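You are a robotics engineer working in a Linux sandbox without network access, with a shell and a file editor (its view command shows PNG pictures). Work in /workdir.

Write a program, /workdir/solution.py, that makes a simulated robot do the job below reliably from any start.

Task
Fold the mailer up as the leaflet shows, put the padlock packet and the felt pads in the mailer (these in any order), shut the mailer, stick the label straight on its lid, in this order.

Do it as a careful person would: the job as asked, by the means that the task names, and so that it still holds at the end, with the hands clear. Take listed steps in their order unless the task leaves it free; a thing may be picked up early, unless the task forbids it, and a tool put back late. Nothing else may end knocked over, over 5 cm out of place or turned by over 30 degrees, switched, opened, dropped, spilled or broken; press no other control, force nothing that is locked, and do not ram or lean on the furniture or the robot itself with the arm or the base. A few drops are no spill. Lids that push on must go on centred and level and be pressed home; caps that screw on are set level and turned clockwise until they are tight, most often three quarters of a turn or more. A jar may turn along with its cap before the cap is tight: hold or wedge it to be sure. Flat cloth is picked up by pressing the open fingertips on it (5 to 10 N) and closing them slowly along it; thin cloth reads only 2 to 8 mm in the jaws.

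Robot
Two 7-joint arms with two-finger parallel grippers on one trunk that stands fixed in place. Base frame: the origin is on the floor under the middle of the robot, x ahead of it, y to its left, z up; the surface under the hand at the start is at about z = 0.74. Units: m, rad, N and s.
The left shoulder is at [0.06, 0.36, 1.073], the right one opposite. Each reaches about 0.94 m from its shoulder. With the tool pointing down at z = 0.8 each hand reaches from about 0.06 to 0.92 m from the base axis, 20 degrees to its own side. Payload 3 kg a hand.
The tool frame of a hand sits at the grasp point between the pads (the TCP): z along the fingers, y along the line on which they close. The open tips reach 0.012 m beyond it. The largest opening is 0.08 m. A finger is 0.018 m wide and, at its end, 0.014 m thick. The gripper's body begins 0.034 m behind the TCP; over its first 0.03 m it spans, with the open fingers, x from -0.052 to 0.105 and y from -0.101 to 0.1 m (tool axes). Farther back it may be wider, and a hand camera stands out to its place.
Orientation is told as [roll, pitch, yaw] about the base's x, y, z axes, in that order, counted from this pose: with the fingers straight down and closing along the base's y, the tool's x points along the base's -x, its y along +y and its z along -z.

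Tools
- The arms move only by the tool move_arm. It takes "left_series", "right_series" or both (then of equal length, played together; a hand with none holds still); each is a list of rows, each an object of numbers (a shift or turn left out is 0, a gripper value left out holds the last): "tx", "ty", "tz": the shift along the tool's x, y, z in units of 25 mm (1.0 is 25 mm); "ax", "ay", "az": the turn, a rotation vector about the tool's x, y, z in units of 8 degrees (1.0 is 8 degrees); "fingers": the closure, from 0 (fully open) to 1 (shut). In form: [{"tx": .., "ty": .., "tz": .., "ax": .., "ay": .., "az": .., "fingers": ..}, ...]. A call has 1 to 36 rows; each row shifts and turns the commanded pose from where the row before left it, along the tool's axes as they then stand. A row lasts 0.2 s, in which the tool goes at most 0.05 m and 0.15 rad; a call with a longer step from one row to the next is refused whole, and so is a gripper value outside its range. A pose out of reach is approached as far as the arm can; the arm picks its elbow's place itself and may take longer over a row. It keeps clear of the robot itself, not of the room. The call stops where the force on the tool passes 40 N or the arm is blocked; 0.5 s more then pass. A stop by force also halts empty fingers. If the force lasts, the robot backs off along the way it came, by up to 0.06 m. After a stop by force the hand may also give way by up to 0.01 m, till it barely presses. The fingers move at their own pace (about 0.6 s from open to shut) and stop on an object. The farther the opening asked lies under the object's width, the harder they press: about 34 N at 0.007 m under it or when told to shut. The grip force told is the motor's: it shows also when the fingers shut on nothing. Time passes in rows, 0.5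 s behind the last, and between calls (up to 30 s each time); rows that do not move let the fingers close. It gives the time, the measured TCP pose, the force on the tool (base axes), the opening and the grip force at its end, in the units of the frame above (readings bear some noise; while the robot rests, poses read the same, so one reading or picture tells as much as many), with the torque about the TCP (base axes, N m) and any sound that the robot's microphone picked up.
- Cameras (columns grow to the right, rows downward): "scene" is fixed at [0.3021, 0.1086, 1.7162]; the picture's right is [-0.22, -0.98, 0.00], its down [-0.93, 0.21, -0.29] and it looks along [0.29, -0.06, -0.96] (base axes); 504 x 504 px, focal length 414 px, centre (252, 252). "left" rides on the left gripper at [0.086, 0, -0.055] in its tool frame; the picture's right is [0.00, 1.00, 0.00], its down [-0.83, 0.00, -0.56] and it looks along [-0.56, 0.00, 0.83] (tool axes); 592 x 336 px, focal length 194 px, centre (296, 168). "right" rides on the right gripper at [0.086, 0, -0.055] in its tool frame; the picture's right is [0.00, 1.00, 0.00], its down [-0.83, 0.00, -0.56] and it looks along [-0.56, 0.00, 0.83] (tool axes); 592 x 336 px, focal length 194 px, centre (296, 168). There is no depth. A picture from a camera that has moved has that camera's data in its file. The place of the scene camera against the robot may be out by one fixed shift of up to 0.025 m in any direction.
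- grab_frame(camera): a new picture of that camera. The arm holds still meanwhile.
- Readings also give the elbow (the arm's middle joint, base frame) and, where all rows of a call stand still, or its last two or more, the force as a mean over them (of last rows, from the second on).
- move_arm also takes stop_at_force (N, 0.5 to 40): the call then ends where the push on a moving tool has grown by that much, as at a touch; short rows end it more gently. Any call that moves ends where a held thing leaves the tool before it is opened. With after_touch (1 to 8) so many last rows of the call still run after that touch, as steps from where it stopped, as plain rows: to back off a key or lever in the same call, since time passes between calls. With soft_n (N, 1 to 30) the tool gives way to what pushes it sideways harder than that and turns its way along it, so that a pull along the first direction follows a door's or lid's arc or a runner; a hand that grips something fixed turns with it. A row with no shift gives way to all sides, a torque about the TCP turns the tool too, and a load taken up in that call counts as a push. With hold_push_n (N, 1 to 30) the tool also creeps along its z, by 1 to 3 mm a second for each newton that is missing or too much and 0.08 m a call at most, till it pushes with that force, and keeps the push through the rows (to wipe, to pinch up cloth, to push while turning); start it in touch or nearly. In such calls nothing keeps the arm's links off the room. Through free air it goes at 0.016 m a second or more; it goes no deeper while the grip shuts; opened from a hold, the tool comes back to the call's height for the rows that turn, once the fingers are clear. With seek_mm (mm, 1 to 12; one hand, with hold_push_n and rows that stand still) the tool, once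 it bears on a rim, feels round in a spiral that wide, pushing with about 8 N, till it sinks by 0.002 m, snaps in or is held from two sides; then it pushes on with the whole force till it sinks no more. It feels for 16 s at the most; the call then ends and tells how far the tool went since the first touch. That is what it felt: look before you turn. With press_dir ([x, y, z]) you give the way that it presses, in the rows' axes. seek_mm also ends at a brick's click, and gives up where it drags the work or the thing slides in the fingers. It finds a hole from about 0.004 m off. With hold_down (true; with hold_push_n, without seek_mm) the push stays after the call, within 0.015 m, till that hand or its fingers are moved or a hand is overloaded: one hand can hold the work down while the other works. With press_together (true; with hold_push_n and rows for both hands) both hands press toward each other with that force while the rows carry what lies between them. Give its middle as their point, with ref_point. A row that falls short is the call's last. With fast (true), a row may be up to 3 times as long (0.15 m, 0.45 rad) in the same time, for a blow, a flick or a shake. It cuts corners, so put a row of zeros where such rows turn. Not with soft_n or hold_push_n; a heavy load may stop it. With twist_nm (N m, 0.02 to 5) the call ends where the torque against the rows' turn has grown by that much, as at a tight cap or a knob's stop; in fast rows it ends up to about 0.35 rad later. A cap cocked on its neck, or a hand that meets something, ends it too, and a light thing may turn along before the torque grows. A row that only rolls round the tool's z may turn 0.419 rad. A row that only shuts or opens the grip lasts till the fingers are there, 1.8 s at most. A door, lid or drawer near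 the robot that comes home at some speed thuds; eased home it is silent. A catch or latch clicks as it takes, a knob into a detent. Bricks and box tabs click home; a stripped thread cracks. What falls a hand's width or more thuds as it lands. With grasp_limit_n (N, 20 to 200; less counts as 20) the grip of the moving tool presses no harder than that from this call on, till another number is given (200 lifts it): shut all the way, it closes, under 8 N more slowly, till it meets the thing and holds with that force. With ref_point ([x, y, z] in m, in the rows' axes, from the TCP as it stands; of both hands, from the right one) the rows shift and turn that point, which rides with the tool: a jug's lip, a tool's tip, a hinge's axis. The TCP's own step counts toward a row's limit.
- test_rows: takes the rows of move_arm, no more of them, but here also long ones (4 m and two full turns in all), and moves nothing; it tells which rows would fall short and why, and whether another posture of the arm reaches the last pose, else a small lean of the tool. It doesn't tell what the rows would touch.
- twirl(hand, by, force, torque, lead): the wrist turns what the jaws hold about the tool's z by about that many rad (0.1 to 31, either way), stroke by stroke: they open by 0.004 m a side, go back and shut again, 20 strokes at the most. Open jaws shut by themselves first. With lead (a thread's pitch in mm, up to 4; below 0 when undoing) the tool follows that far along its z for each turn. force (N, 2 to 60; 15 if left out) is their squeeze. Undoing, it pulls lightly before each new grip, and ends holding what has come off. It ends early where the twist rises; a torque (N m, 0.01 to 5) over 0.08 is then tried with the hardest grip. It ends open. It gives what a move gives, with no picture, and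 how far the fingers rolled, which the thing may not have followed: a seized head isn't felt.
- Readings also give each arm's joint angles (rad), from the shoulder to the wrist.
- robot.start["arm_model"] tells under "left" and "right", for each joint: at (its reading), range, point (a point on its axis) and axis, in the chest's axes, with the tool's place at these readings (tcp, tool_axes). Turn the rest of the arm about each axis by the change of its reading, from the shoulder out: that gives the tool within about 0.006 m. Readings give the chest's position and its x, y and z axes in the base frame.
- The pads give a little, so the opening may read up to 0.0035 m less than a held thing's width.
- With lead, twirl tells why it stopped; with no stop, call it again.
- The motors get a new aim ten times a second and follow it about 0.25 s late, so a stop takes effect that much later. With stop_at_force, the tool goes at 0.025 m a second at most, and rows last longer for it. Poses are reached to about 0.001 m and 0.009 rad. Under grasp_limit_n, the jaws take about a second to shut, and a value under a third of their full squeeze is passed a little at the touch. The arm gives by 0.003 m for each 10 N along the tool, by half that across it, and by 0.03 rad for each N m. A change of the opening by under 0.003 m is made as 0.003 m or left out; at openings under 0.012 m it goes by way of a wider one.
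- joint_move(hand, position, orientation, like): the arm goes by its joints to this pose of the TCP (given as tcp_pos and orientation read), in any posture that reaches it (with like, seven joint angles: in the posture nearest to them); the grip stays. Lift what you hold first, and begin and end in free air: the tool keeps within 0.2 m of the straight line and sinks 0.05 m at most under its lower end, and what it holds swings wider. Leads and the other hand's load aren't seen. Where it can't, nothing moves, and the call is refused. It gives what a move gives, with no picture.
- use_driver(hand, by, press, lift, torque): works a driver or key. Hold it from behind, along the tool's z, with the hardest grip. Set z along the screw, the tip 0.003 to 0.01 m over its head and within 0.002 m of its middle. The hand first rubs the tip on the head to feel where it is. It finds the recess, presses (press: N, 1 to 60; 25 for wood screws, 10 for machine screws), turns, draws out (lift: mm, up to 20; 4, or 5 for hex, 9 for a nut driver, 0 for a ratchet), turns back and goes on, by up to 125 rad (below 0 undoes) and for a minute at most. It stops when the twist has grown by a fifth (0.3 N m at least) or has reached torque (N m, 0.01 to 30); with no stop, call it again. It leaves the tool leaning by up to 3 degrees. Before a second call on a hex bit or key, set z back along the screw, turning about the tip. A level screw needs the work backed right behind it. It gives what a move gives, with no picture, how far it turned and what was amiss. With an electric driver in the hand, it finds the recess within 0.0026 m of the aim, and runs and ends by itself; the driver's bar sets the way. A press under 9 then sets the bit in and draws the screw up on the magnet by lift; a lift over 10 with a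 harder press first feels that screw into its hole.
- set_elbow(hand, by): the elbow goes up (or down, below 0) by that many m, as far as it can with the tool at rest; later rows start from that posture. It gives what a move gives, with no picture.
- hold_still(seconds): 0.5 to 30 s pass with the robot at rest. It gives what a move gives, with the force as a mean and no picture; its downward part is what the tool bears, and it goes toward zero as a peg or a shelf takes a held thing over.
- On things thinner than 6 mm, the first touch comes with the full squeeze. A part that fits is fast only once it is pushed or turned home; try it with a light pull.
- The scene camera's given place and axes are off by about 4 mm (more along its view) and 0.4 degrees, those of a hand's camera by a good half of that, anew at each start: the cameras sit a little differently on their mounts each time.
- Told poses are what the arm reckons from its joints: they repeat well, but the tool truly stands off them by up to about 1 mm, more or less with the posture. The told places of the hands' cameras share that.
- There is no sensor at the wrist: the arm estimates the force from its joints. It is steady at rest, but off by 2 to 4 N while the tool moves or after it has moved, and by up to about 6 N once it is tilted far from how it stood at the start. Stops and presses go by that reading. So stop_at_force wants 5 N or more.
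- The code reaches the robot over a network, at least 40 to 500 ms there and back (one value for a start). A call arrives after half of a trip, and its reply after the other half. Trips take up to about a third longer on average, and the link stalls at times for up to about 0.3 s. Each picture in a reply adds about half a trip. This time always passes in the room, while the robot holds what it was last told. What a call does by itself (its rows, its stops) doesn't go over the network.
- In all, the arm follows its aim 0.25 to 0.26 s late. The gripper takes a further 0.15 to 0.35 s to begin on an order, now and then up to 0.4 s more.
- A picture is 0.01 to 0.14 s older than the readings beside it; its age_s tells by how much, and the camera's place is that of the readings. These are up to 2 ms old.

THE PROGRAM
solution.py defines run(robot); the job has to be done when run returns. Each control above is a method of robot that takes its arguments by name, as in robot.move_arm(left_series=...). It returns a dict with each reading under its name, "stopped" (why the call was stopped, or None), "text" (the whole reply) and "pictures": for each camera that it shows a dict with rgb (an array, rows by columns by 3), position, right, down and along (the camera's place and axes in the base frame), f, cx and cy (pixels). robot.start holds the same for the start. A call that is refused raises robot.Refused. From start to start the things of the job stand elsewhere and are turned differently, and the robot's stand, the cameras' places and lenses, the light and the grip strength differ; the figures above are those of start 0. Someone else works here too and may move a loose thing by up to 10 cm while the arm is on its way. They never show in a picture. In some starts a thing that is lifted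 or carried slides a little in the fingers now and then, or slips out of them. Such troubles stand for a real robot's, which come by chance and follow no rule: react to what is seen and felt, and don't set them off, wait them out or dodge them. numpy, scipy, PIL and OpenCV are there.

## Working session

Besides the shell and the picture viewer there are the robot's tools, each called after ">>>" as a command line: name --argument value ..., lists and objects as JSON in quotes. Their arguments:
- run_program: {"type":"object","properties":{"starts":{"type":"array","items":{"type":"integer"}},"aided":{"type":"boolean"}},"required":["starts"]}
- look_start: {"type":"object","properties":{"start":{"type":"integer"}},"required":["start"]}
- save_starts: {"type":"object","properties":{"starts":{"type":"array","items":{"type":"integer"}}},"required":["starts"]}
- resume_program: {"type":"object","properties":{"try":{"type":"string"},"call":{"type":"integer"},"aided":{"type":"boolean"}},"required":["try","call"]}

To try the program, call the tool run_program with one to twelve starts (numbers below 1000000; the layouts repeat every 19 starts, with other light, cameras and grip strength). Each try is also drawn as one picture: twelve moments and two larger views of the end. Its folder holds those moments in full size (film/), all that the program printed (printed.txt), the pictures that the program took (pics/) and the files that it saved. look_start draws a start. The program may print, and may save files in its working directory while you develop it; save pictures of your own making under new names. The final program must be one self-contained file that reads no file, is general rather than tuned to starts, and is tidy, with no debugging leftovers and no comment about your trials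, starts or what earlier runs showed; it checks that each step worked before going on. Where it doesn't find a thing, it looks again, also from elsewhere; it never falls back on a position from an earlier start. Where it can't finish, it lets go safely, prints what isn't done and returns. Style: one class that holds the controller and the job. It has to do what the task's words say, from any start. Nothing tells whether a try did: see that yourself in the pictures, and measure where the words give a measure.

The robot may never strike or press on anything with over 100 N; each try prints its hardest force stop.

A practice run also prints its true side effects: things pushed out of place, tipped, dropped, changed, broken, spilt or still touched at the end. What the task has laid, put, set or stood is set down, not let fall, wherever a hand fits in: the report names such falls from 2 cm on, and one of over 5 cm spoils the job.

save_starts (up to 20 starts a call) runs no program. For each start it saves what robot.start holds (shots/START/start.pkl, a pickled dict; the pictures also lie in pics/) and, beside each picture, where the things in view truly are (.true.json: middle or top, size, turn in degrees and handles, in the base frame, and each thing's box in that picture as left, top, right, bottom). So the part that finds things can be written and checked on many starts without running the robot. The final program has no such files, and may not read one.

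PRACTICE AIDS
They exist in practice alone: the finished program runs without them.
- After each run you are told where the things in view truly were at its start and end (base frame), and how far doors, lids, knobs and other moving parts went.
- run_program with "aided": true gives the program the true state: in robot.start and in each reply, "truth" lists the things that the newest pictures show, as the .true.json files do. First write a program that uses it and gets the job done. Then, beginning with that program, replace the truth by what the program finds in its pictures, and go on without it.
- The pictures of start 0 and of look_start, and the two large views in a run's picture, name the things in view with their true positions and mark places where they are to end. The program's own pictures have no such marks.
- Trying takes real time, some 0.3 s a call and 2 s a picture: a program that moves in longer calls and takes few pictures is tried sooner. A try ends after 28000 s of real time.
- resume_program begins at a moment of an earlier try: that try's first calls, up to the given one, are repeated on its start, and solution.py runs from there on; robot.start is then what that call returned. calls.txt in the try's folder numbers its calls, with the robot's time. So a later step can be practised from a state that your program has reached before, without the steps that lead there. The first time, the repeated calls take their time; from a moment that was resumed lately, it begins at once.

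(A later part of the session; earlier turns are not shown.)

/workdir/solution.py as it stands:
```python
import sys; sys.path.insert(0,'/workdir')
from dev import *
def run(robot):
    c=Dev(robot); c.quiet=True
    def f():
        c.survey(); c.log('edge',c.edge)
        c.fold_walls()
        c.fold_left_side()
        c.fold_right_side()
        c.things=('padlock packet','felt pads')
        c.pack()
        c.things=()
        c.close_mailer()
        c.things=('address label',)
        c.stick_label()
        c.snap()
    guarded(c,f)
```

```bash
cd /workdir && wc -l job.py dev.py solution.py && sed -n 1,420p job.py
```

```text
 1060 job.py
  176 dev.py
   17 solution.py
 1253 total
"""Fold a roll-end mailer, pack it, shut it and label it.

Lengths are in mm and angles in degrees, in the bench frame: u to the robot's right, v away from it,
w up from the table. A place is (u, v, yaw). A hand's pose is (u, v, w, azimuth, pitch, roll): the
azimuth is where its camera sits, a positive pitch leans the hand toward the camera.
Moves are written for the right hand; side -1 mirrors them for the left.
"""
import re

import cv2
import numpy as np
from scipy.ndimage import map_coordinates
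from scipy.optimize import least_squares, minimize
from scipy.spatial.transform import Rotation

LEFT, RIGHT = -1, 1
HAND = {LEFT: 'left', RIGHT: 'right'}
TO_BENCH = np.array([[0., -1, 0], [1, 0, 0], [0, 0, 1]])
TABLE = np.array([0, 0, 0.74])
TIP = 12.4
SAFE = 280.
LID, LABEL = 66., 20.
OPEN, SHUT = 80., 0.
ELBOW_UP = (0., 0., 0.3, 2.4, 0.1, 0.9, 0.2)
ELBOW_IN = (-0.5, -0.8, 1.1, 2.7, 0.85, 1., -0.1)
ELBOW_OUT = (-1.3, 0.9, 1.85, 2.6, -1., 1.2, 1.3)
WRIST_OVER = (-1.3, 1., 1.1, 2.5, -2.3, 0.4, 1.5)
SIZES = {'padlock packet': (48, 75, 22), 'felt pads': (45, 80, 18), 'label': (60, 85, 0)}


def cos(a):
    return np.cos(np.radians(a))


def sin(a):
    return np.sin(np.radians(a))


def turn(axis, angle):
    return cv2.Rodrigues(np.radians(angle) * np.asarray(axis, float))[0]


def axes(pose):
    """The tool's axes, as columns."""
    return Rotation.from_euler('ZYX', pose[3:6], degrees=True).as_matrix() * [1, -1, -1]


def pose_at(point, azimuth, pitch=0., roll=0., spot=(0, 0, 0)):
    """The pose that brings a spot of the tool to a point."""
    pose = np.array([*point, azimuth, pitch, roll], float)
    pose[:3] -= axes(pose) @ spot
    return pose


def shifted(pose, u=0., v=0., w=0.):
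    return pose + np.array([u, v, w, 0, 0, 0])


def swung(pose, point, axis, angle):
    """A pose turned about an axis through a point."""
    spin = turn(axis, angle)
    angles = Rotation.from_matrix(spin @ axes(pose) * [1, -1, -1]).as_euler('ZYX', degrees=True)
    angles[0] += 360 * np.round((pose[3] - angles[0]) / 360)
    return np.r_[point + spin @ (pose[:3] - point), angles]


def placed(pose, place, side=RIGHT):
    """A pose given in a place's frame (mirrored for the left side), in the bench frame."""
    u, v, w, azimuth, pitch, roll = pose
    if side == LEFT:
        u, azimuth, roll = -u, -180 - azimuth, -roll
    c, s = cos(place[2]), sin(place[2])
    return np.array([place[0] + c * u - s * v, place[1] + s * u + c * v, w, azimuth + place[2], pitch, roll])


def blank_panels():
    """name: (parent, point on the crease, crease axis, outline) of the flat blank."""
    def both(half):
        return half + [(-u, v) for u, v in half[::-1]]

    panels = {
        'base': (None, (0, 59), (-1, 0), both([(98.3, -59), (98.3, 59)])),
        'front wall': ('base', (0, -59), (-1, 0), both([(95, -121.7), (95, -59)])),
        'back wall': ('base', (0, 59), (1, 0), both([(95, 59), (95, 121.9)])),
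        'lid': ('back wall', (0, 121.9), (1, 0), both([(87.2, 121.9), (87.2, 236.6)])),
        'tuck flap': ('lid', (0, 236.6), (1, 0),
                      both([(82.5, 236.6), (82.5, 271.5), (79.5, 282.5), (71.5, 290.5), (60.5, 293.5)])),
    }
    ear = [(95, 62.5), (145, 63), (149, 66.5), (149, 104), (124, 118.5), (95, 120)]
    wing = [(87.2, 124), (103, 129), (117, 139), (131, 156), (141, 175), (141, 212), (87.2, 230)]
    for side, name in HAND.items():
        for part, parent, outline in (
                ('front ear', 'front wall', [(u, -v) for u, v in ear]),
                ('back ear', 'back wall', ear),
                ('lid wing', 'lid', wing),
                ('outer wall', 'base', [(98.3, -60.5), (161.2, -60.5), (161.2, 60.5), (98.3, 60.5)]),
                ('wall top', name + ' outer wall', [(161.2, -56.5), (168.1, -56.5), (168.1, 56.5), (161.2, 56.5)]),
                ('inner wall', name + ' wall top', [(168.1, -56.5), (229, -53), (229, 53), (168.1, 56.5)])):
            panels[f'{name} {part}'] = (parent, (side * outline[0][0], 0), (0, -side),
                                        [(side * u, v) for u, v in outline])
    return panels


PANELS = blank_panels()
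SLABS = {name: np.array([(*corner, w) for corner in panel[3] for w in (0, 3)]) for name, panel in PANELS.items()}
RIMS = {name: np.array([(*point, w) for a, b in zip(panel[3], np.roll(panel[3], 1, axis=0)) for w in (0, 3)
                        for point in np.linspace(a, b, int(np.linalg.norm(a - b) / 5) + 1, endpoint=False)])
        for name, panel in PANELS.items()}
HOLD = pose_at((64, -59, 53), 0, 20)
ABOVE_CORNER = pose_at((210, 80, 230), 45, -15)
ASIDE = pose_at((230, 20, 240), 0)


def panel_frames(place, folds):
    """name: (rotation, shift) that carry the flat blank's points to the bench frame."""
    frames, table = {}, (turn((0, 0, 1), place[2]), np.array([place[0], place[1], 0.]))
    for name, (parent, point, axis, _) in PANELS.items():
        outer, shift = frames.get(parent, table)
        fold, point = turn((*axis, 0), folds.get(name, 0.)), np.array([*point, 1.5])
        frames[name] = outer @ fold, shift + outer @ (point - fold @ point)
    return frames


def relative_pose(pose, place):
    c, s = cos(place[2]), sin(place[2])
    u, v = pose[:2] - place[:2]
    return np.array([c * u + s * v, c * v - s * u, pose[2], pose[3] - place[2], *pose[4:]])


# ---- pictures

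def bench(point):
    return TO_BENCH @ (np.asarray(point) - TABLE) * 1000


def project(picture, points):
    """Column and row of bench points."""
    local = (points - bench(picture['position'])) @ TO_BENCH @ np.c_[picture['right'], picture['down'], picture['along']]
    return picture['f'] * local[..., :2] / np.maximum(local[..., 2:], 10) + (picture['cx'] - 0.5, picture['cy'] - 0.5)


def on_level(picture, height):
    """The (u, v) that each pixel sees at a height."""
    rows, columns = np.indices(picture['rgb'].shape[:2]) + 0.5
    rays = np.dstack([(columns - picture['cx']) / picture['f'], (rows - picture['cy']) / picture['f'], np.ones(rows.shape)])
    rays = rays @ np.array([picture['right'], picture['down'], picture['along']]) @ TO_BENCH.T
    eye = bench(picture['position'])
    return eye[:2] + rays[..., :2] * (height - eye[2]) / np.minimum(rays[..., 2:], -1e-3)


def tints(picture):
    """Per pixel: red over blue and green over both, as logarithms counted from the grey table, and brightness."""
    red, green, blue = np.log(np.moveaxis(picture['rgb'], 2, 0).astype(np.float32) + 4)
    warm = cv2.GaussianBlur(red - blue, (0, 0), 0.7)
    counts, levels = np.histogram(warm, np.arange(-0.3, 0.43, 0.02))
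    grey = abs(warm - levels[np.convolve(counts, (1, 2, 3, 2, 1), 'same').argmax()]) < 0.06
    layers = warm, cv2.GaussianBlur(green - (red + blue) / 2, (0, 0), 0.7), green
    return [layer - np.median(layer[grey]) for layer in layers]


def top_view(layer, picture, height, us, vs):
    """A layer of a picture on a level grid, rows along v; nan where the picture does not reach."""
    grid = project(picture, np.dstack(np.broadcast_arrays(us, vs[:, None], height))).astype(np.float32)
    return cv2.remap(layer.astype(np.float32), grid, None, cv2.INTER_LINEAR, borderValue=np.nan)


def outer_contours(mask):
    return cv2.findContours(mask, cv2.RETR_EXTERNAL, cv2.CHAIN_APPROX_NONE)[0]


def footprints(picture, mask, levels, us, vs):
    """The outlines of the solid things in a mask that stand between two levels."""
    found = np.uint8(np.all([top_view(mask, picture, level, us, vs) > 0.5 for level in levels], axis=0))
    return [np.c_[us[blob[:, 0, 0]], vs[blob[:, 0, 1]]] for blob in outer_contours(found)
            if cv2.contourArea(blob) * (us[1] - us[0]) ** 2 > 900]


def dark_thing(picture, side, height, edge):
    """Points that outline the order board (left) or the label feeder (right)."""
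    warm, _, light = tints(picture)
    solid = np.uint8(((light < -0.55) & (warm < 0.2)) | (warm < -0.4) | (warm > 1.2))
    solid = cv2.morphologyEx(cv2.morphologyEx(solid, cv2.MORPH_OPEN, np.ones((3, 3))), cv2.MORPH_CLOSE, np.ones((7, 7)))
    return np.concatenate(footprints(picture, solid, (0, height), side * np.arange(100, 560, 3.), np.arange(edge + 30, 850, 3.))
                          + [np.zeros((0, 2))])


def find_thing(picture, name, support, near, reach):
    """The place of a packet or the label (long side along its v) and how far its size is off, or None."""
    warm, green, light = tints(picture)
    mask = np.uint8({'padlock packet': (warm > 0.9) & (green > 0.28), 'felt pads': warm < -0.35,
                     'label': (light > 0.22) & (abs(warm) < 0.25)}[name])
    blobs = outer_contours(cv2.morphologyEx(mask, cv2.MORPH_CLOSE, np.ones((5, 5))))
    if name == 'label':
        mask = cv2.morphologyEx(cv2.drawContours(mask, blobs, -1, 1, cv2.FILLED), cv2.MORPH_OPEN, np.ones((11, 11)))
    else:
        for blob in blobs:
            cv2.fillConvexPoly(mask, cv2.convexHull(blob), 1)
    *size, height = SIZES[name]
    grid = np.arange(-reach, reach, reach / 200)
    found = []
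    for outline in footprints(picture, mask, (support, support + height), near[0] + grid, near[1] + grid):
        middle, sides, angle = cv2.minAreaRect(np.float32(outline))
        found.append((np.array([*middle, (angle + 90 * (sides[0] < sides[1])) % 180 - 90]), np.abs(np.sort(sides) - size).max()))
    return min(found, key=lambda item: item[1], default=(None, np.inf))


def table_edge(pictures):
    """The v where the grey top begins."""
    levels = np.arange(150, 451, 2.)
    votes = np.zeros(len(levels))
    for picture in pictures:
        warm, _, light = tints(picture)
        top = top_view((abs(warm) < 0.17) & (light > -0.8), picture, 0, np.arange(-450, 451, 4.), levels)
        for k in range(1, 5):
            votes[k:-k] += np.nansum(top[2 * k:] - top[:-2 * k], axis=1)
    return levels[votes.argmax()]


def card_evidence(picture, edge):
    """Per pixel: 1 for brown card, -1 for grey table, 0 for anything else and beyond the table."""
    warm, green, light = tints(picture)
    evidence = np.clip((warm - 0.23) / 0.15, -1, 1)
    evidence[(warm > 0.85) | (warm < -0.15) | (abs(green) > 0.13) | ((light < -0.7) & (evidence < 0))] = 0
    evidence[on_level(picture, 0)[..., 1] < edge + 6] = 0
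    return evidence


def silhouette(picture, place, folds):
    mask = np.zeros(picture['rgb'].shape[:2], np.uint8)
    for name, (rotation, shift) in panel_frames(place, folds).items():
        corners = project(picture, SLABS[name] @ rotation.T + shift)
        cv2.fillConvexPoly(mask, cv2.convexHull(np.int32(corners * 16)), 1, shift=4)
    return mask


def remounted(picture, error):
    """The picture with its camera shifted and turned along its own axes."""
    frame = np.c_[picture['right'], picture['down'], picture['along']]
    return {**picture, 'position': picture['position'] + frame @ error[:3] / 1000,
            **dict(zip(('right', 'down', 'along'), (frame @ turn(error[3:], 1)).T))}


def covered(pictures, place, folds):
    """How much more card than table the mailer's silhouette covers."""
    return sum(cv2.sumElems(cv2.copyTo(picture['card'], silhouette(picture, place, folds)))[0] for picture in pictures)


def cover_card(pictures, place, folds, free=(), reach=0.):
    """The place and folds whose silhouette covers the card seen best, and the share of it that is card."""
    def misfit(guess):
        return -covered(pictures, guess[:3], {**folds, **dict(zip(free, guess[3:]))})

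    best = np.r_[place, [folds[name] for name in free]].astype(float)
    if reach:
        steps = np.arange(-reach, reach + 1, 50.)
        best = min((best + np.r_[u, v, yaw, np.zeros(len(free))] for u in steps for v in steps for yaw in (-24, 0, 24)), key=misfit)
    for size in (16., 6.):
        simplex = best + np.r_[[np.zeros(len(best))], size * np.diag([1, 1, 0.4] + [0.7] * len(free))]
        best = minimize(misfit, best, method='Nelder-Mead', options={'initial_simplex': simplex, 'xatol': 0.1 * size, 'fatol': 1e9}).x
    place, folds = best[:3], {**folds, **dict(zip(free, best[3:]))}
    inside = np.concatenate([picture['card'][silhouette(picture, place, folds) > 0] for picture in pictures])
    return place, folds, (inside > 0).sum() / max((inside != 0).sum(), 2000)


def trace_card(pictures, place, folds, free=(), trim=False):
    """Draw the mailer's outline onto the edges seen: its place, its folds and, if asked, each camera's mount error."""
    def unpack(guess):
        errors = guess[3 + len(free):].reshape(-1, 6) * (2.5, 2.5, 5, 0.25, 0.25, 0.25)
        return (place + guess[:3] * (20, 20, 5), {**folds, **{name: folds[name] + 10 * x for name, x in zip(free, guess[3:])}},
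                dict(zip(HAND, errors)))

    def outlines(guess):
        *shape, errors = unpack(guess)
        rims = np.concatenate([RIMS[name] @ rotation.T + shift for name, (rotation, shift) in panel_frames(*shape).items()])
        views = [remounted(picture, errors[picture['side']]) if trim else picture for picture in pictures]
        return [(view, project(view, rims).T[::-1]) for view in views]

    def misfit(guess):
        return np.concatenate([guess / 2] + [map_coordinates(seen, pixels[:, used], order=1, mode='nearest')
                                             for (_, pixels), (seen, used) in zip(outlines(guess), marks)])

    guess = np.zeros(3 + len(free) + 12 * trim)
    for blur in (5., 3., 2., 1.2):
        marks, near = [], np.ones((int(4 * blur) + 1,) * 2)
        for view, pixels in outlines(guess):
            card = view['card']
            border = ((cv2.erode(silhouette(view, *unpack(guess)[:2]), None) == 0) & (cv2.blur(abs(card), near.shape) > 0.6)
                      & (cv2.dilate(card, near) > 0.9) & (cv2.erode(card, near) < -0.9))
            marks.append((cv2.GaussianBlur(card, (0, 0), blur), map_coordinates(border, pixels, order=0)))
        guess = least_squares(misfit, guess, loss='cauchy', f_scale=0.4, max_nfev=12).x
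    return unpack(guess)


class Trouble(Exception):
    """A step did not work."""


class Packer:
    TO_FRONT = [pose_at((170, -20, 110), 15, -5), pose_at((120, -85, 70), 50, -12)]

    def __init__(self, robot):
        self.robot = robot
        self.reply = robot.start
        self.aim = {side: np.array([0, 0, 0, -90., 0, 0]) for side in HAND}
        for side in HAND:
            self.aim[side] = self.measured(side)
        self.told = dict(self.aim)
        self.posture = dict.fromkeys(HAND)
        self.box = None
        self.folds = {}
        self.loose = set()
        self.edge = 0.
        self.share = 0.
        self.views = []
        self.around = {}
        self.mount = {side: np.zeros(6) for side in HAND}

    # ---- motion

    def measured(self, side):
        name = HAND[side]
        tool = TO_BENCH @ Rotation.from_euler('xyz', self.reply[name + '_orientation']).as_matrix() * [-1, 1, -1]
        angles = Rotation.from_matrix(tool * [1, -1, -1]).as_euler('ZYX', degrees=True)
        angles[0] += 360 * np.round((self.aim[side][3] - angles[0]) / 360)
        return np.r_[TO_BENCH @ (self.reply[name + '_tcp_pos'] - TABLE) * 1000, angles]

    def force(self, side):
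        return TO_BENCH @ self.reply[HAND[side] + '_ft_force']

    def gap(self, side):
        return self.reply[HAND[side] + '_finger_gap'] * 1000

    def play(self, goals, step, options):
        """Send the rows to a list of goals {side: (pose, opening)}; tells how many goals were reached."""
        stations, now = [], dict(self.told)
        for index, goal in enumerate(goals):
            changes = {side: pose - now[side] for side, (pose, _) in goal.items()}
            count = int(np.ceil(max(max(np.linalg.norm(change[:3]) / step, np.linalg.norm(change[3:]) / 7.5, 1)
                                    for change in changes.values())))
            stations += [(index, {side: (now[side] + changes[side] * k / count, goal[side][1]) for side in goal})
                         for k in range(1, count + 1)]
            now = {side: pose for side, (pose, _) in goal.items()}
        for first in range(0, len(stations), 36):
            series = {HAND[side] + '_series': [] for side in now}
            for _, station in stations[first:first + 36]:
                for side, (pose, opening) in station.items():
                    tool = axes(self.told[side])
                    shift = tool.T @ (pose - self.told[side])[:3] / 25
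                    spin = Rotation.from_matrix(tool.T @ axes(pose)).as_rotvec(degrees=True) / 8
                    row = dict(zip(('tx', 'ty', 'tz', 'ax', 'ay', 'az'), map(float, (*shift, *spin))))
                    if opening is not None:
                        row['fingers'] = float(1 - opening / OPEN)
                    series[HAND[side] + '_series'].append(row)
                    self.told[side] = pose
            self.reply = self.robot.move_arm(**series, **options)
            short = re.search(r'out of reach.*?row (\d+)', self.reply['text'])
            if short or self.reply['stopped']:
                for side in HAND if 'limit' in str(self.reply['stopped']) else now:
                    self.told[side] = self.measured(side)
                row = short or re.search(r'row (\d+)', self.reply['stopped'])
                index = stations[min(first + (int(row[1]) if row else 36), len(stations)) - 1][0]
                return index + bool(short)
        return len(goals)

    def goals(self, paths, wait):
        """Paths {side: [pose or (pose, opening), ...]} as a list of goals; the hands' aims become their ends."""
        goals = [{} for _ in range(max(map(len, paths.values())) + round(wait / 0.2))]
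        for side, path in paths.items():
            opening = None
            for index, goal in enumerate(goals):
                item = path[min(index, len(path) - 1)]
                goal[side] = self.aim[side], opening = item if isinstance(item, tuple) else (item, opening)
        return goals

    def follow(self, goals, step, tries):
        """Play goals, going on after a jolt with the other hand back at its aim; tells how many were reached."""
        done = 0
        for _ in range(tries):
            strayed = {side: (self.aim[side], None) for side in HAND
                       if side not in goals[0] and not np.allclose(self.told[side], self.aim[side])}
            if strayed:
                self.play([strayed], 5., {})
            done += self.play(goals[done:], step, {})
            if done == len(goals):
                break
        return done

    def move(self, paths, step=35., wait=0.):
        goals = self.goals(paths, wait)
        if self.follow(goals, step, 5) < len(goals):
            raise Trouble('the arm is held up')

    def push(self, side, path, step=35., wait=0.):
        """Follow a path in the mailer's frame; if the hand is held up, go back the way it came."""
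        way = [self.aim[side]] + self.on_box(side, path)
        done = self.follow(self.goals({side: way[1:]}, wait), step, 3)
        if done < len(path):
            self.move({side: way[done::-1]})
        return done >= len(path)

    def on_box(self, side, path):
        """A path written for the right hand in the mailer's frame, as that side's path in the bench frame."""
        return [(placed(item[0], self.box, side), item[1]) if isinstance(item, tuple) else placed(item, self.box, side)
                for item in path]

    def work(self, side, path, **options):
        return self.move({side: self.on_box(side, path)}, **options)

    def both(self, path, **options):
        self.move({side: self.on_box(side, path) for side in HAND}, **options)

    def holds_card(self, side):
        return 1.2 < self.gap(side) < 5

    def press(self, side, point, azimuth, pitch, force=19., card=3., hover=40.):
        """Press both open fingertips on flat card at a point of the mailer."""
        touch = pose_at((*point, card - 1.2), azimuth, pitch, spot=(9 * np.sign(pitch), 0, TIP))
        self.work(side, [(shifted(touch, w=hover), OPEN), shifted(touch, w=5)])
        self.work(side, [shifted(touch, w=-0.3 * force)], step=3.)
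```

```bash
cd /workdir && sed -n 420,760p job.py
```

```text
    def feel(self, side, depth):
        """Go down by a depth, or until something is touched."""
        self.play(self.goals({side: [shifted(self.aim[side], w=-depth)]}, 0.), 4., {'stop_at_force': 8.})
        self.aim[side] = self.told[side] = np.r_[self.aim[side][:2], self.measured(side)[2], self.aim[side][3:]]

    def bear(self, side, force):
        """Go down in small steps until the hand presses with a force."""
        force += self.force(side)[2]
        for _ in range(7):
            missing = force - self.force(side)[2]
            if missing < 2.5:
                return True
            self.move({side: [shifted(self.aim[side], w=-0.25 * min(missing, 16))]}, step=2.)
        return False

    def lift(self, side, height):
        pose = self.aim[side].copy()
        self.move({side: [shifted(pose, w=4), shifted(pose, w=9), shifted(pose, w=height - pose[2])]})

    def swing(self, side, pose, posture=ELBOW_OUT, place=None):
        """Rise above everything, go by the joints to a pose with the arm near a posture, and come down to it."""
        place = self.box if place is None else place
        like = [*posture[:6], posture[6] - np.radians(pose[3] + 90 + side * place[2])]
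        pose = placed(np.array(pose, float), place, side)
        if posture == self.posture[side] and np.all(abs(pose - self.aim[side]) < (50, 50, 80, 20, 20, 20)):
            return self.move({side: [pose]})
        self.posture[side] = posture
        tool = TO_BENCH.T @ axes(pose) * [-1, 1, -1]
        for height in (SAFE, SAFE + 50, SAFE + 100):
            if self.aim[side][2] < height - 20:
                self.move({side: [shifted(self.aim[side], w=height - self.aim[side][2])]}, step=45.)
            above = shifted(pose, w=max(0, height - pose[2]))
            try:
                self.reply = self.robot.joint_move(hand=HAND[side], position=list(TO_BENCH.T @ above[:3] / 1000 + TABLE),
                                                   orientation=list(Rotation.from_matrix(tool).as_euler('xyz')), like=like)
            except self.robot.Refused:
                continue
            self.aim[side] = self.told[side] = above
            break
        if not np.allclose(self.aim[side], pose):
            self.move({side: [above, pose]}, step=45.)

    def release(self, side, opening=50.):
        """Open the fingers and draw back along them."""
        pose = self.aim[side]
        self.move({side: [(pose, opening)] * 4 + [shifted(pose, *(-60 * axes(pose)[:, 2]))]})

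    def drag(self, side, goal, gain=1.):
        """Slide the mailer, which the hand holds, to a place."""
        grip = relative_pose(self.aim[side], self.box)
        self.move({side: [placed(grip, self.box + (goal - self.box) * gain * k / 8) for k in range(1, 9)]}, step=6.)
        self.box = goal

    # ---- looking

    def picture(self, side):
        picture = remounted(self.robot.grab_frame(camera=HAND[side])['pictures'][HAND[side]], self.mount[side])
        return {**picture, 'side': side, 'card': card_evidence(picture, self.edge)}

    def survey(self):
        """Find the table's edge, the blank and what stands around it, and trim the cameras on the blank."""
        for attempt in range(4):
            for side in HAND:
                self.swing(side, (200, 470 + 30 * attempt, 440, -90, -15, 0), ELBOW_UP, (0, 0, 0))
            high = [self.picture(side) for side in HAND]
            self.edge = table_edge(high)
            for picture in high:
                picture['card'] = card_evidence(picture, self.edge)
            place, _, share = cover_card(high, (0, self.edge + 150, 0), {}, reach=100)
            if share < 0.75:
                continue
            for side in HAND:
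                self.swing(side, ABOVE_CORNER, place=place)
            near = [self.picture(side) for side in HAND]
            self.box = cover_card(near, place, {})[0]
            if np.all(abs(self.box - place) < (12, 12, 2)):
                break
        else:
            raise Trouble('the blank is not found')
        self.box, _, self.mount = trace_card(high + near, self.box, {}, trim=True)
        high = [remounted(picture, self.mount[picture['side']]) for picture in high]
        self.edge = table_edge(high)
        self.around = {side: dark_thing(picture, side, height, self.edge) for side, picture, height in zip(HAND, high, (14, 72))}

    def look(self, *sides, held=False, unsure=()):
        """Find the mailer and its loose folds again; tells how far it is from where it was expected."""
        self.views = pictures = [self.picture(side) for side in sides]
        place, folds, self.share = cover_card(pictures, self.box, self.folds, unsure)
        if self.share < 0.7 and not held:
            place, folds, self.share = cover_card(pictures, self.box, self.folds, unsure, reach=100)
        place, folds, _ = trace_card(pictures, place, folds, sorted(self.loose))
        if held:
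            place[1:] = self.box[1:]
        if len(sides) == 2:
            self.folds = folds
        moved = np.linalg.norm((place - self.box) * (1, 1, 2))
        self.box = place
        return moved

    def look_from_aside(self, unsure=()):
        for side in HAND:
            self.swing(side, ASIDE)
        return self.look(LEFT, RIGHT, unsure=unsure)

    def looks_more_like(self, folds):
        """Whether the last pictures agree better with other folds than with those noted."""
        return covered(self.views, self.box, {**self.folds, **folds}) > covered(self.views, self.box, self.folds)

    def expect(self, folds, loose=True):
        """Note what folds should be by now; loose ones are measured at each look."""
        self.folds.update(folds)
        self.loose = self.loose | set(folds) if loose else self.loose - set(folds)

    def free_place(self, wish, rows, needs):
        """The place near a wish, at one of the given v, where the areas needed are clear of board and feeder.

        needs: {side: [(u as far as, v from, v to), ...]} in the mailer's frame.
        """
        def cost(place):
            clear = 25.
            for side, areas in needs.items():
                u, v = (self.around[side] - place).T
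                for extent, front, back in areas:
                    clear = np.min(np.max([side * u - extent, front - v, v - back], axis=0), initial=clear)
            return np.linalg.norm(np.subtract(place, wish)) - 8 * clear
        return np.array([*min(((u, v) for u in range(-160, 161, 10) for v in rows), key=cost), 0.])

    # ---- walls

    def slide_to_edge(self):
        """Push the blank by the corners behind its side walls until it lies square and its front wall overhangs."""
        flat = [(232, -60, 60), (150, -122, 122), (142, 122, 235)]
        goal = self.free_place((40, self.edge), [self.edge + 97], {LEFT: flat, RIGHT: flat + [(190, 60, 130)]})
        corner = pose_at((158.8, 68, 0.6), 40, -23, spot=(-9, 0, TIP))
        for _ in range(5):
            self.both([(ABOVE_CORNER, SHUT)])
            if self.look(LEFT, RIGHT) > 25:
                continue
            if np.all(abs(self.box - goal) < (15, 6, 2)):
                return
            self.both([shifted(corner, 8, 8, 110), shifted(corner, 8, 8, 8)])
            self.both([shifted(corner, 8, 8), corner], step=4.)
            self.move({side: [placed(corner, self.box + (goal - self.box) * k / 6, side) for k in range(1, 7)] for side in HAND},
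                      step=8.)
            self.box = goal
            self.both([shifted(corner, 4, 4, 6), shifted(corner, 4, 4, 110)])
        raise Trouble('the blank does not come to the edge of the table')

    def crease_walls(self):
        """Bend the creases of front and back wall so far that a finger fits under the front wall and under the lid."""
        self.move({LEFT: self.on_box(LEFT, [pose_at((220, 0, 230), 10)]), RIGHT: self.on_box(RIGHT, [pose_at((70, 50, 150), 90, 10)])})
        self.press(RIGHT, (42, 28), 90, 28)
        place = self.box
        if self.look(LEFT) < 8:
            self.box = (place + self.box) / 2
            self.work(LEFT, self.TO_FRONT)
            self.bend_front_crease()
            self.lift(RIGHT, 30)
            self.press(RIGHT, (45, 95), 90, 28, hover=6.)
            self.bend_back_crease()
            self.expect({'base': 27., 'front wall': 38., 'back wall': 27.})
            self.work(LEFT, [pose_at((80, -105, 170), 80, -15)])
        self.lift(RIGHT, 40)
        self.move({LEFT: self.on_box(LEFT, [pose_at((170, -20, 240), 30), ABOVE_CORNER]),
                   RIGHT: self.on_box(RIGHT, [pose_at((70, 130, 150), 90, 20), ABOVE_CORNER])})
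        self.look(LEFT, RIGHT, unsure=[name for name in ('base', 'back wall') if name in self.folds])
        return self.folds.get('back wall', 0) > 17

    def fold_walls(self):
        for _ in range(3):
            self.slide_to_edge()
            if self.crease_walls():
                break
        else:
            raise Trouble('the walls do not come off the table')
        for _ in range(3):
            self.swing(LEFT, (260, 60, 260, 0, -10, 0), ELBOW_UP)
            self.swing(RIGHT, (90, 0, SAFE, -90, 0, 0), ELBOW_IN)
            self.tip_onto_base()
            self.expect({'base': 0.}, loose=False)
            place = self.box
            if self.look(LEFT) < 10:
                self.box = (place + self.box) / 2
                self.fold_back_wall()
            self.lift(RIGHT, 30)
            self.work(RIGHT, [pose_at((20, -40, 120), -90, 10), pose_at((150, 0, SAFE), -90)])
            self.swing(RIGHT, (170, 70, SAFE, 90, 0, 0))
            self.swing(LEFT, (250, 20, SAFE, 10, 0, 0))
            self.look(LEFT, RIGHT, unsure=['back wall'])
            if self.folds['back wall'] > 66:
                break
        else:
            raise Trouble('the back wall does not stand')
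        for _ in range(4):
            self.hold_outer_wall()
            self.work(LEFT, self.TO_FRONT)
            self.fold_front_wall()
            self.move({LEFT: self.on_box(LEFT, [pose_at((90, -90, 150), 60, -10), pose_at((180, -20, 220), 20), pose_at((250, 20, 250), 10)]),
                       RIGHT: self.on_box(RIGHT, [pose_at((180, 35, 130), 90), pose_at((170, 70, 260), 90)])})
            self.look(LEFT, RIGHT)
            if self.folds['front wall'] > 85:
                return
        raise Trouble('the front wall does not stand')

    @staticmethod
    def on_wall(end, angle, radius, pitch):
        """Shut fingertips against the outside of the front (-1) or back (1) wall."""
        return pose_at((45, end * (59 + radius * cos(angle) + 1.5 * sin(angle)), 1.5 + radius * sin(angle) - 1.5 * cos(angle)),
                       90, end * pitch, spot=(-9 * end, 0, TIP))

    def bend_front_crease(self):
        def arc(angle):
            return self.on_wall(-1, angle, np.interp(angle, [-9, 10, 40], [57, 55, 50]), np.interp(angle, [-9, 30], [20, 30]))
        start = arc(-9)
        outside = self.on_wall(-1, -9, 70, 13)
        self.work(LEFT, [(shifted(outside, w=70), SHUT), outside, start]
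                  + [arc(a) for a in range(-5, 81, 5)], wait=2.)
        self.work(LEFT, [arc(a) for a in range(70, 29, -10)] + [shifted(arc(30), v=-10)])

    def bend_back_crease(self):
        """With the back wall held down, raise the base by the front wall."""
        def arc(angle):
            radius = np.interp(angle, [8, 25], [160, 146])
            return pose_at((40, 59 - radius * cos(angle), 1.5 + radius * sin(angle)), 90,
                           -np.interp(angle, [8, 40], [30, 42]), spot=(9, 0, TIP))
        self.work(LEFT, [arc(a) for a in range(8, 45, 4)])
        self.work(LEFT, [arc(a) for a in range(50, 81, 6)], wait=3.)
        self.work(LEFT, [arc(a) for a in range(74, 43, -10)] + [shifted(arc(44), v=-35)])

    def tip_onto_base(self):
        def arc(angle):
            return pose_at((10, 59 - 99 * cos(angle), 3 + 99 * sin(angle)), -90, np.interp(angle, [5, 30], [18, 0]), spot=(9, 0, TIP))
        self.work(RIGHT, [(shifted(arc(45), w=80), OPEN), arc(45)])
        self.work(RIGHT, [arc(a) for a in range(40, 4, -5)], step=6.)
        self.press(RIGHT, (10, -40), -90, 18, hover=6.)

    def fold_back_wall(self):
        """Lift the lid by the tuck flap's side, slide down behind it and press the back wall over."""
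        def hook(angle, radius=205.):
            azimuth = np.interp(angle, [40, 90], [0, 90])
            out = 1.5 + 14 * sin(angle) * cos(azimuth)
            point = (np.interp(radius, [78, 205], [45, 72]), 59 + radius * cos(angle) + out * sin(angle),
                     1.5 + radius * sin(angle) - out * cos(angle))
            pose = pose_at(point, azimuth, np.interp(angle, [40, 90], [28, 42]), spot=(-9, 0, TIP))
            return swung(pose, point, (0, 1, 0), np.interp(angle, [70, 90], [0, 12]) * (radius > 130))

        def arc(angle):
            return self.on_wall(1, angle, 78, np.interp(angle, [90, 150], [45, 32]))
        first = self.folds['back wall'] + 0.7 * self.folds.get('lid', 0) - 11
        start = hook(first)
        self.work(LEFT, [(shifted(start, u=70, w=130), SHUT), shifted(start, u=45, w=10)])
        self.expect({'lid': self.folds.get('lid', 0.)})
        if self.push(LEFT, [hook(a) for a in np.linspace(first, 90, 15)] + [hook(90, radius) for radius in range(180, 79, -25)]
                     + [arc(a) for a in (*range(90, 126, 5), *range(127, 146))], wait=3.):
            self.work(LEFT, [arc(a) for a in range(140, 79, -10)] + [shifted(arc(80), v=70, w=10), shifted(arc(80), u=150, v=70, w=50)])
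            self.expect({'back wall': 75., 'lid': -13., 'left back ear': -10., 'right back ear': -10.})
        else:
            self.expect({'back wall': 50.})
        self.work(LEFT, [pose_at((290, 170, SAFE), 45, 10)])

    def hold_outer_wall(self):
        hold = pose_at((163, 15, 1.8), 90, 15, spot=(9, 0, TIP))
        self.work(RIGHT, [(shifted(hold, u=20, v=20, w=110), OPEN), shifted(hold, u=15, w=30), shifted(hold, w=6)])
        self.work(RIGHT, [shifted(hold, w=-6.5)], step=3.)

    def fold_front_wall(self):
        def arc(angle):
            return shifted(self.on_wall(-1, angle, np.interp(angle, [100, 140], [52, 57]), 30), u=-8)
        first = int(min(self.folds['front wall'] - 8, 70))
        self.work(LEFT, [(shifted(arc(first), v=-25, w=50), SHUT), shifted(arc(first), v=-25)])
        if self.push(LEFT, [arc(a) for a in (*range(first, 138, 4), *np.arange(139, 164, 0.5))], wait=3.):
            self.work(LEFT, [arc(a) for a in range(150, 69, -10)] + [shifted(arc(70), v=-15, w=40)])
            self.expect({'front wall': 90., 'left front ear': -20., 'right front ear': -20.})
        else:
            self.expect({'front wall': 70.})
        self.lift(RIGHT, 40)

    # ---- sides

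    def pinch_front_wall(self, side):
        self.work(side, [(shifted(HOLD, u=25, w=60), 50), shifted(HOLD, u=12, w=30), HOLD, (HOLD, SHUT)], wait=1.)
        self.work(side, [shifted(HOLD, w=-1.5)])
        return self.holds_card(side)

    def take_front_wall(self, side):
        """Pinch the front wall, looking for it again as long as the fingers miss it."""
        for _ in range(3):
            self.work(side, [pose_at((130, -50, 190), 0)])
            if self.pinch_front_wall(side):
                return self.expect({'front wall': 90.})
            self.release(side)
            self.look_from_aside()
        raise Trouble('the front wall cannot be gripped')

    def drag_clear(self, side, wish, needs):
        rows = np.arange(max(410, self.edge + 90), max(460, self.edge + 130), 10)
        self.drag(side, self.free_place((wish, 460), rows, needs))

    def fold_left_side(self):
        self.take_front_wall(LEFT)
        self.drag_clear(LEFT, 50, {LEFT: [(232, -60, 60)], RIGHT: [(232, -90, 60), (145, 60, 130)]})
        self.swing(RIGHT, (170, -40, 200, 0, 10, 0))
        self.pinch_front_wall(RIGHT)
        self.release(LEFT)
        self.work(LEFT, [pose_at((220, -20, SAFE), 0, 0)])
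        self.crease_side(LEFT)
        self.release(RIGHT)
        self.both([ASIDE])
        for _ in range(3):
            self.take_flap(RIGHT)
            self.stand_lid(RIGHT, -12., 8.)
            if self.roll_inner_wall(LEFT):
                return self.bend_lid_back()
            self.release(RIGHT, OPEN)
            self.expect({'back wall': 75.})
        raise Trouble('the left wall does not lock')

    def fold_right_side(self):
        self.swing(LEFT, (170, -40, 200, 0, 10, 0))
        self.look(LEFT, RIGHT)
        self.take_front_wall(LEFT)
        self.drag_clear(LEFT, -50, {LEFT: [(105, -60, 60)], RIGHT: [(305, -140, 150), (200, 150, 230)]})
        self.crease_side(RIGHT)
        if not any(self.roll_inner_wall(RIGHT) for _ in range(3)):
            raise Trouble('the right wall does not lock')
        self.swing(RIGHT, (370, 450, SAFE, 0, 0, 0), place=(0, 0, 0))
        self.drag_clear(LEFT, 0, {LEFT: [(235, -140, 190)], RIGHT: [(230, -30, 30), (141, -60, 130)]})
        self.release(LEFT)

    def crease_side(self, side):
        """While the other hand holds the front wall, fold a side's ears in and bend its three creases."""
        self.swing(side, (250, 0, 200, -30, 0, 0))
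        self.look(side, held=True)
        self.fold_ears(side)
        self.raise_side_wall(side)

    @staticmethod
    def on_ear(end, angle):
        """The back of the inner open finger against the outside of the front (-1) or back (1) ear."""
        along, out = np.array([cos(angle), -end * sin(angle)]), np.array([sin(angle), end * cos(angle)])
```

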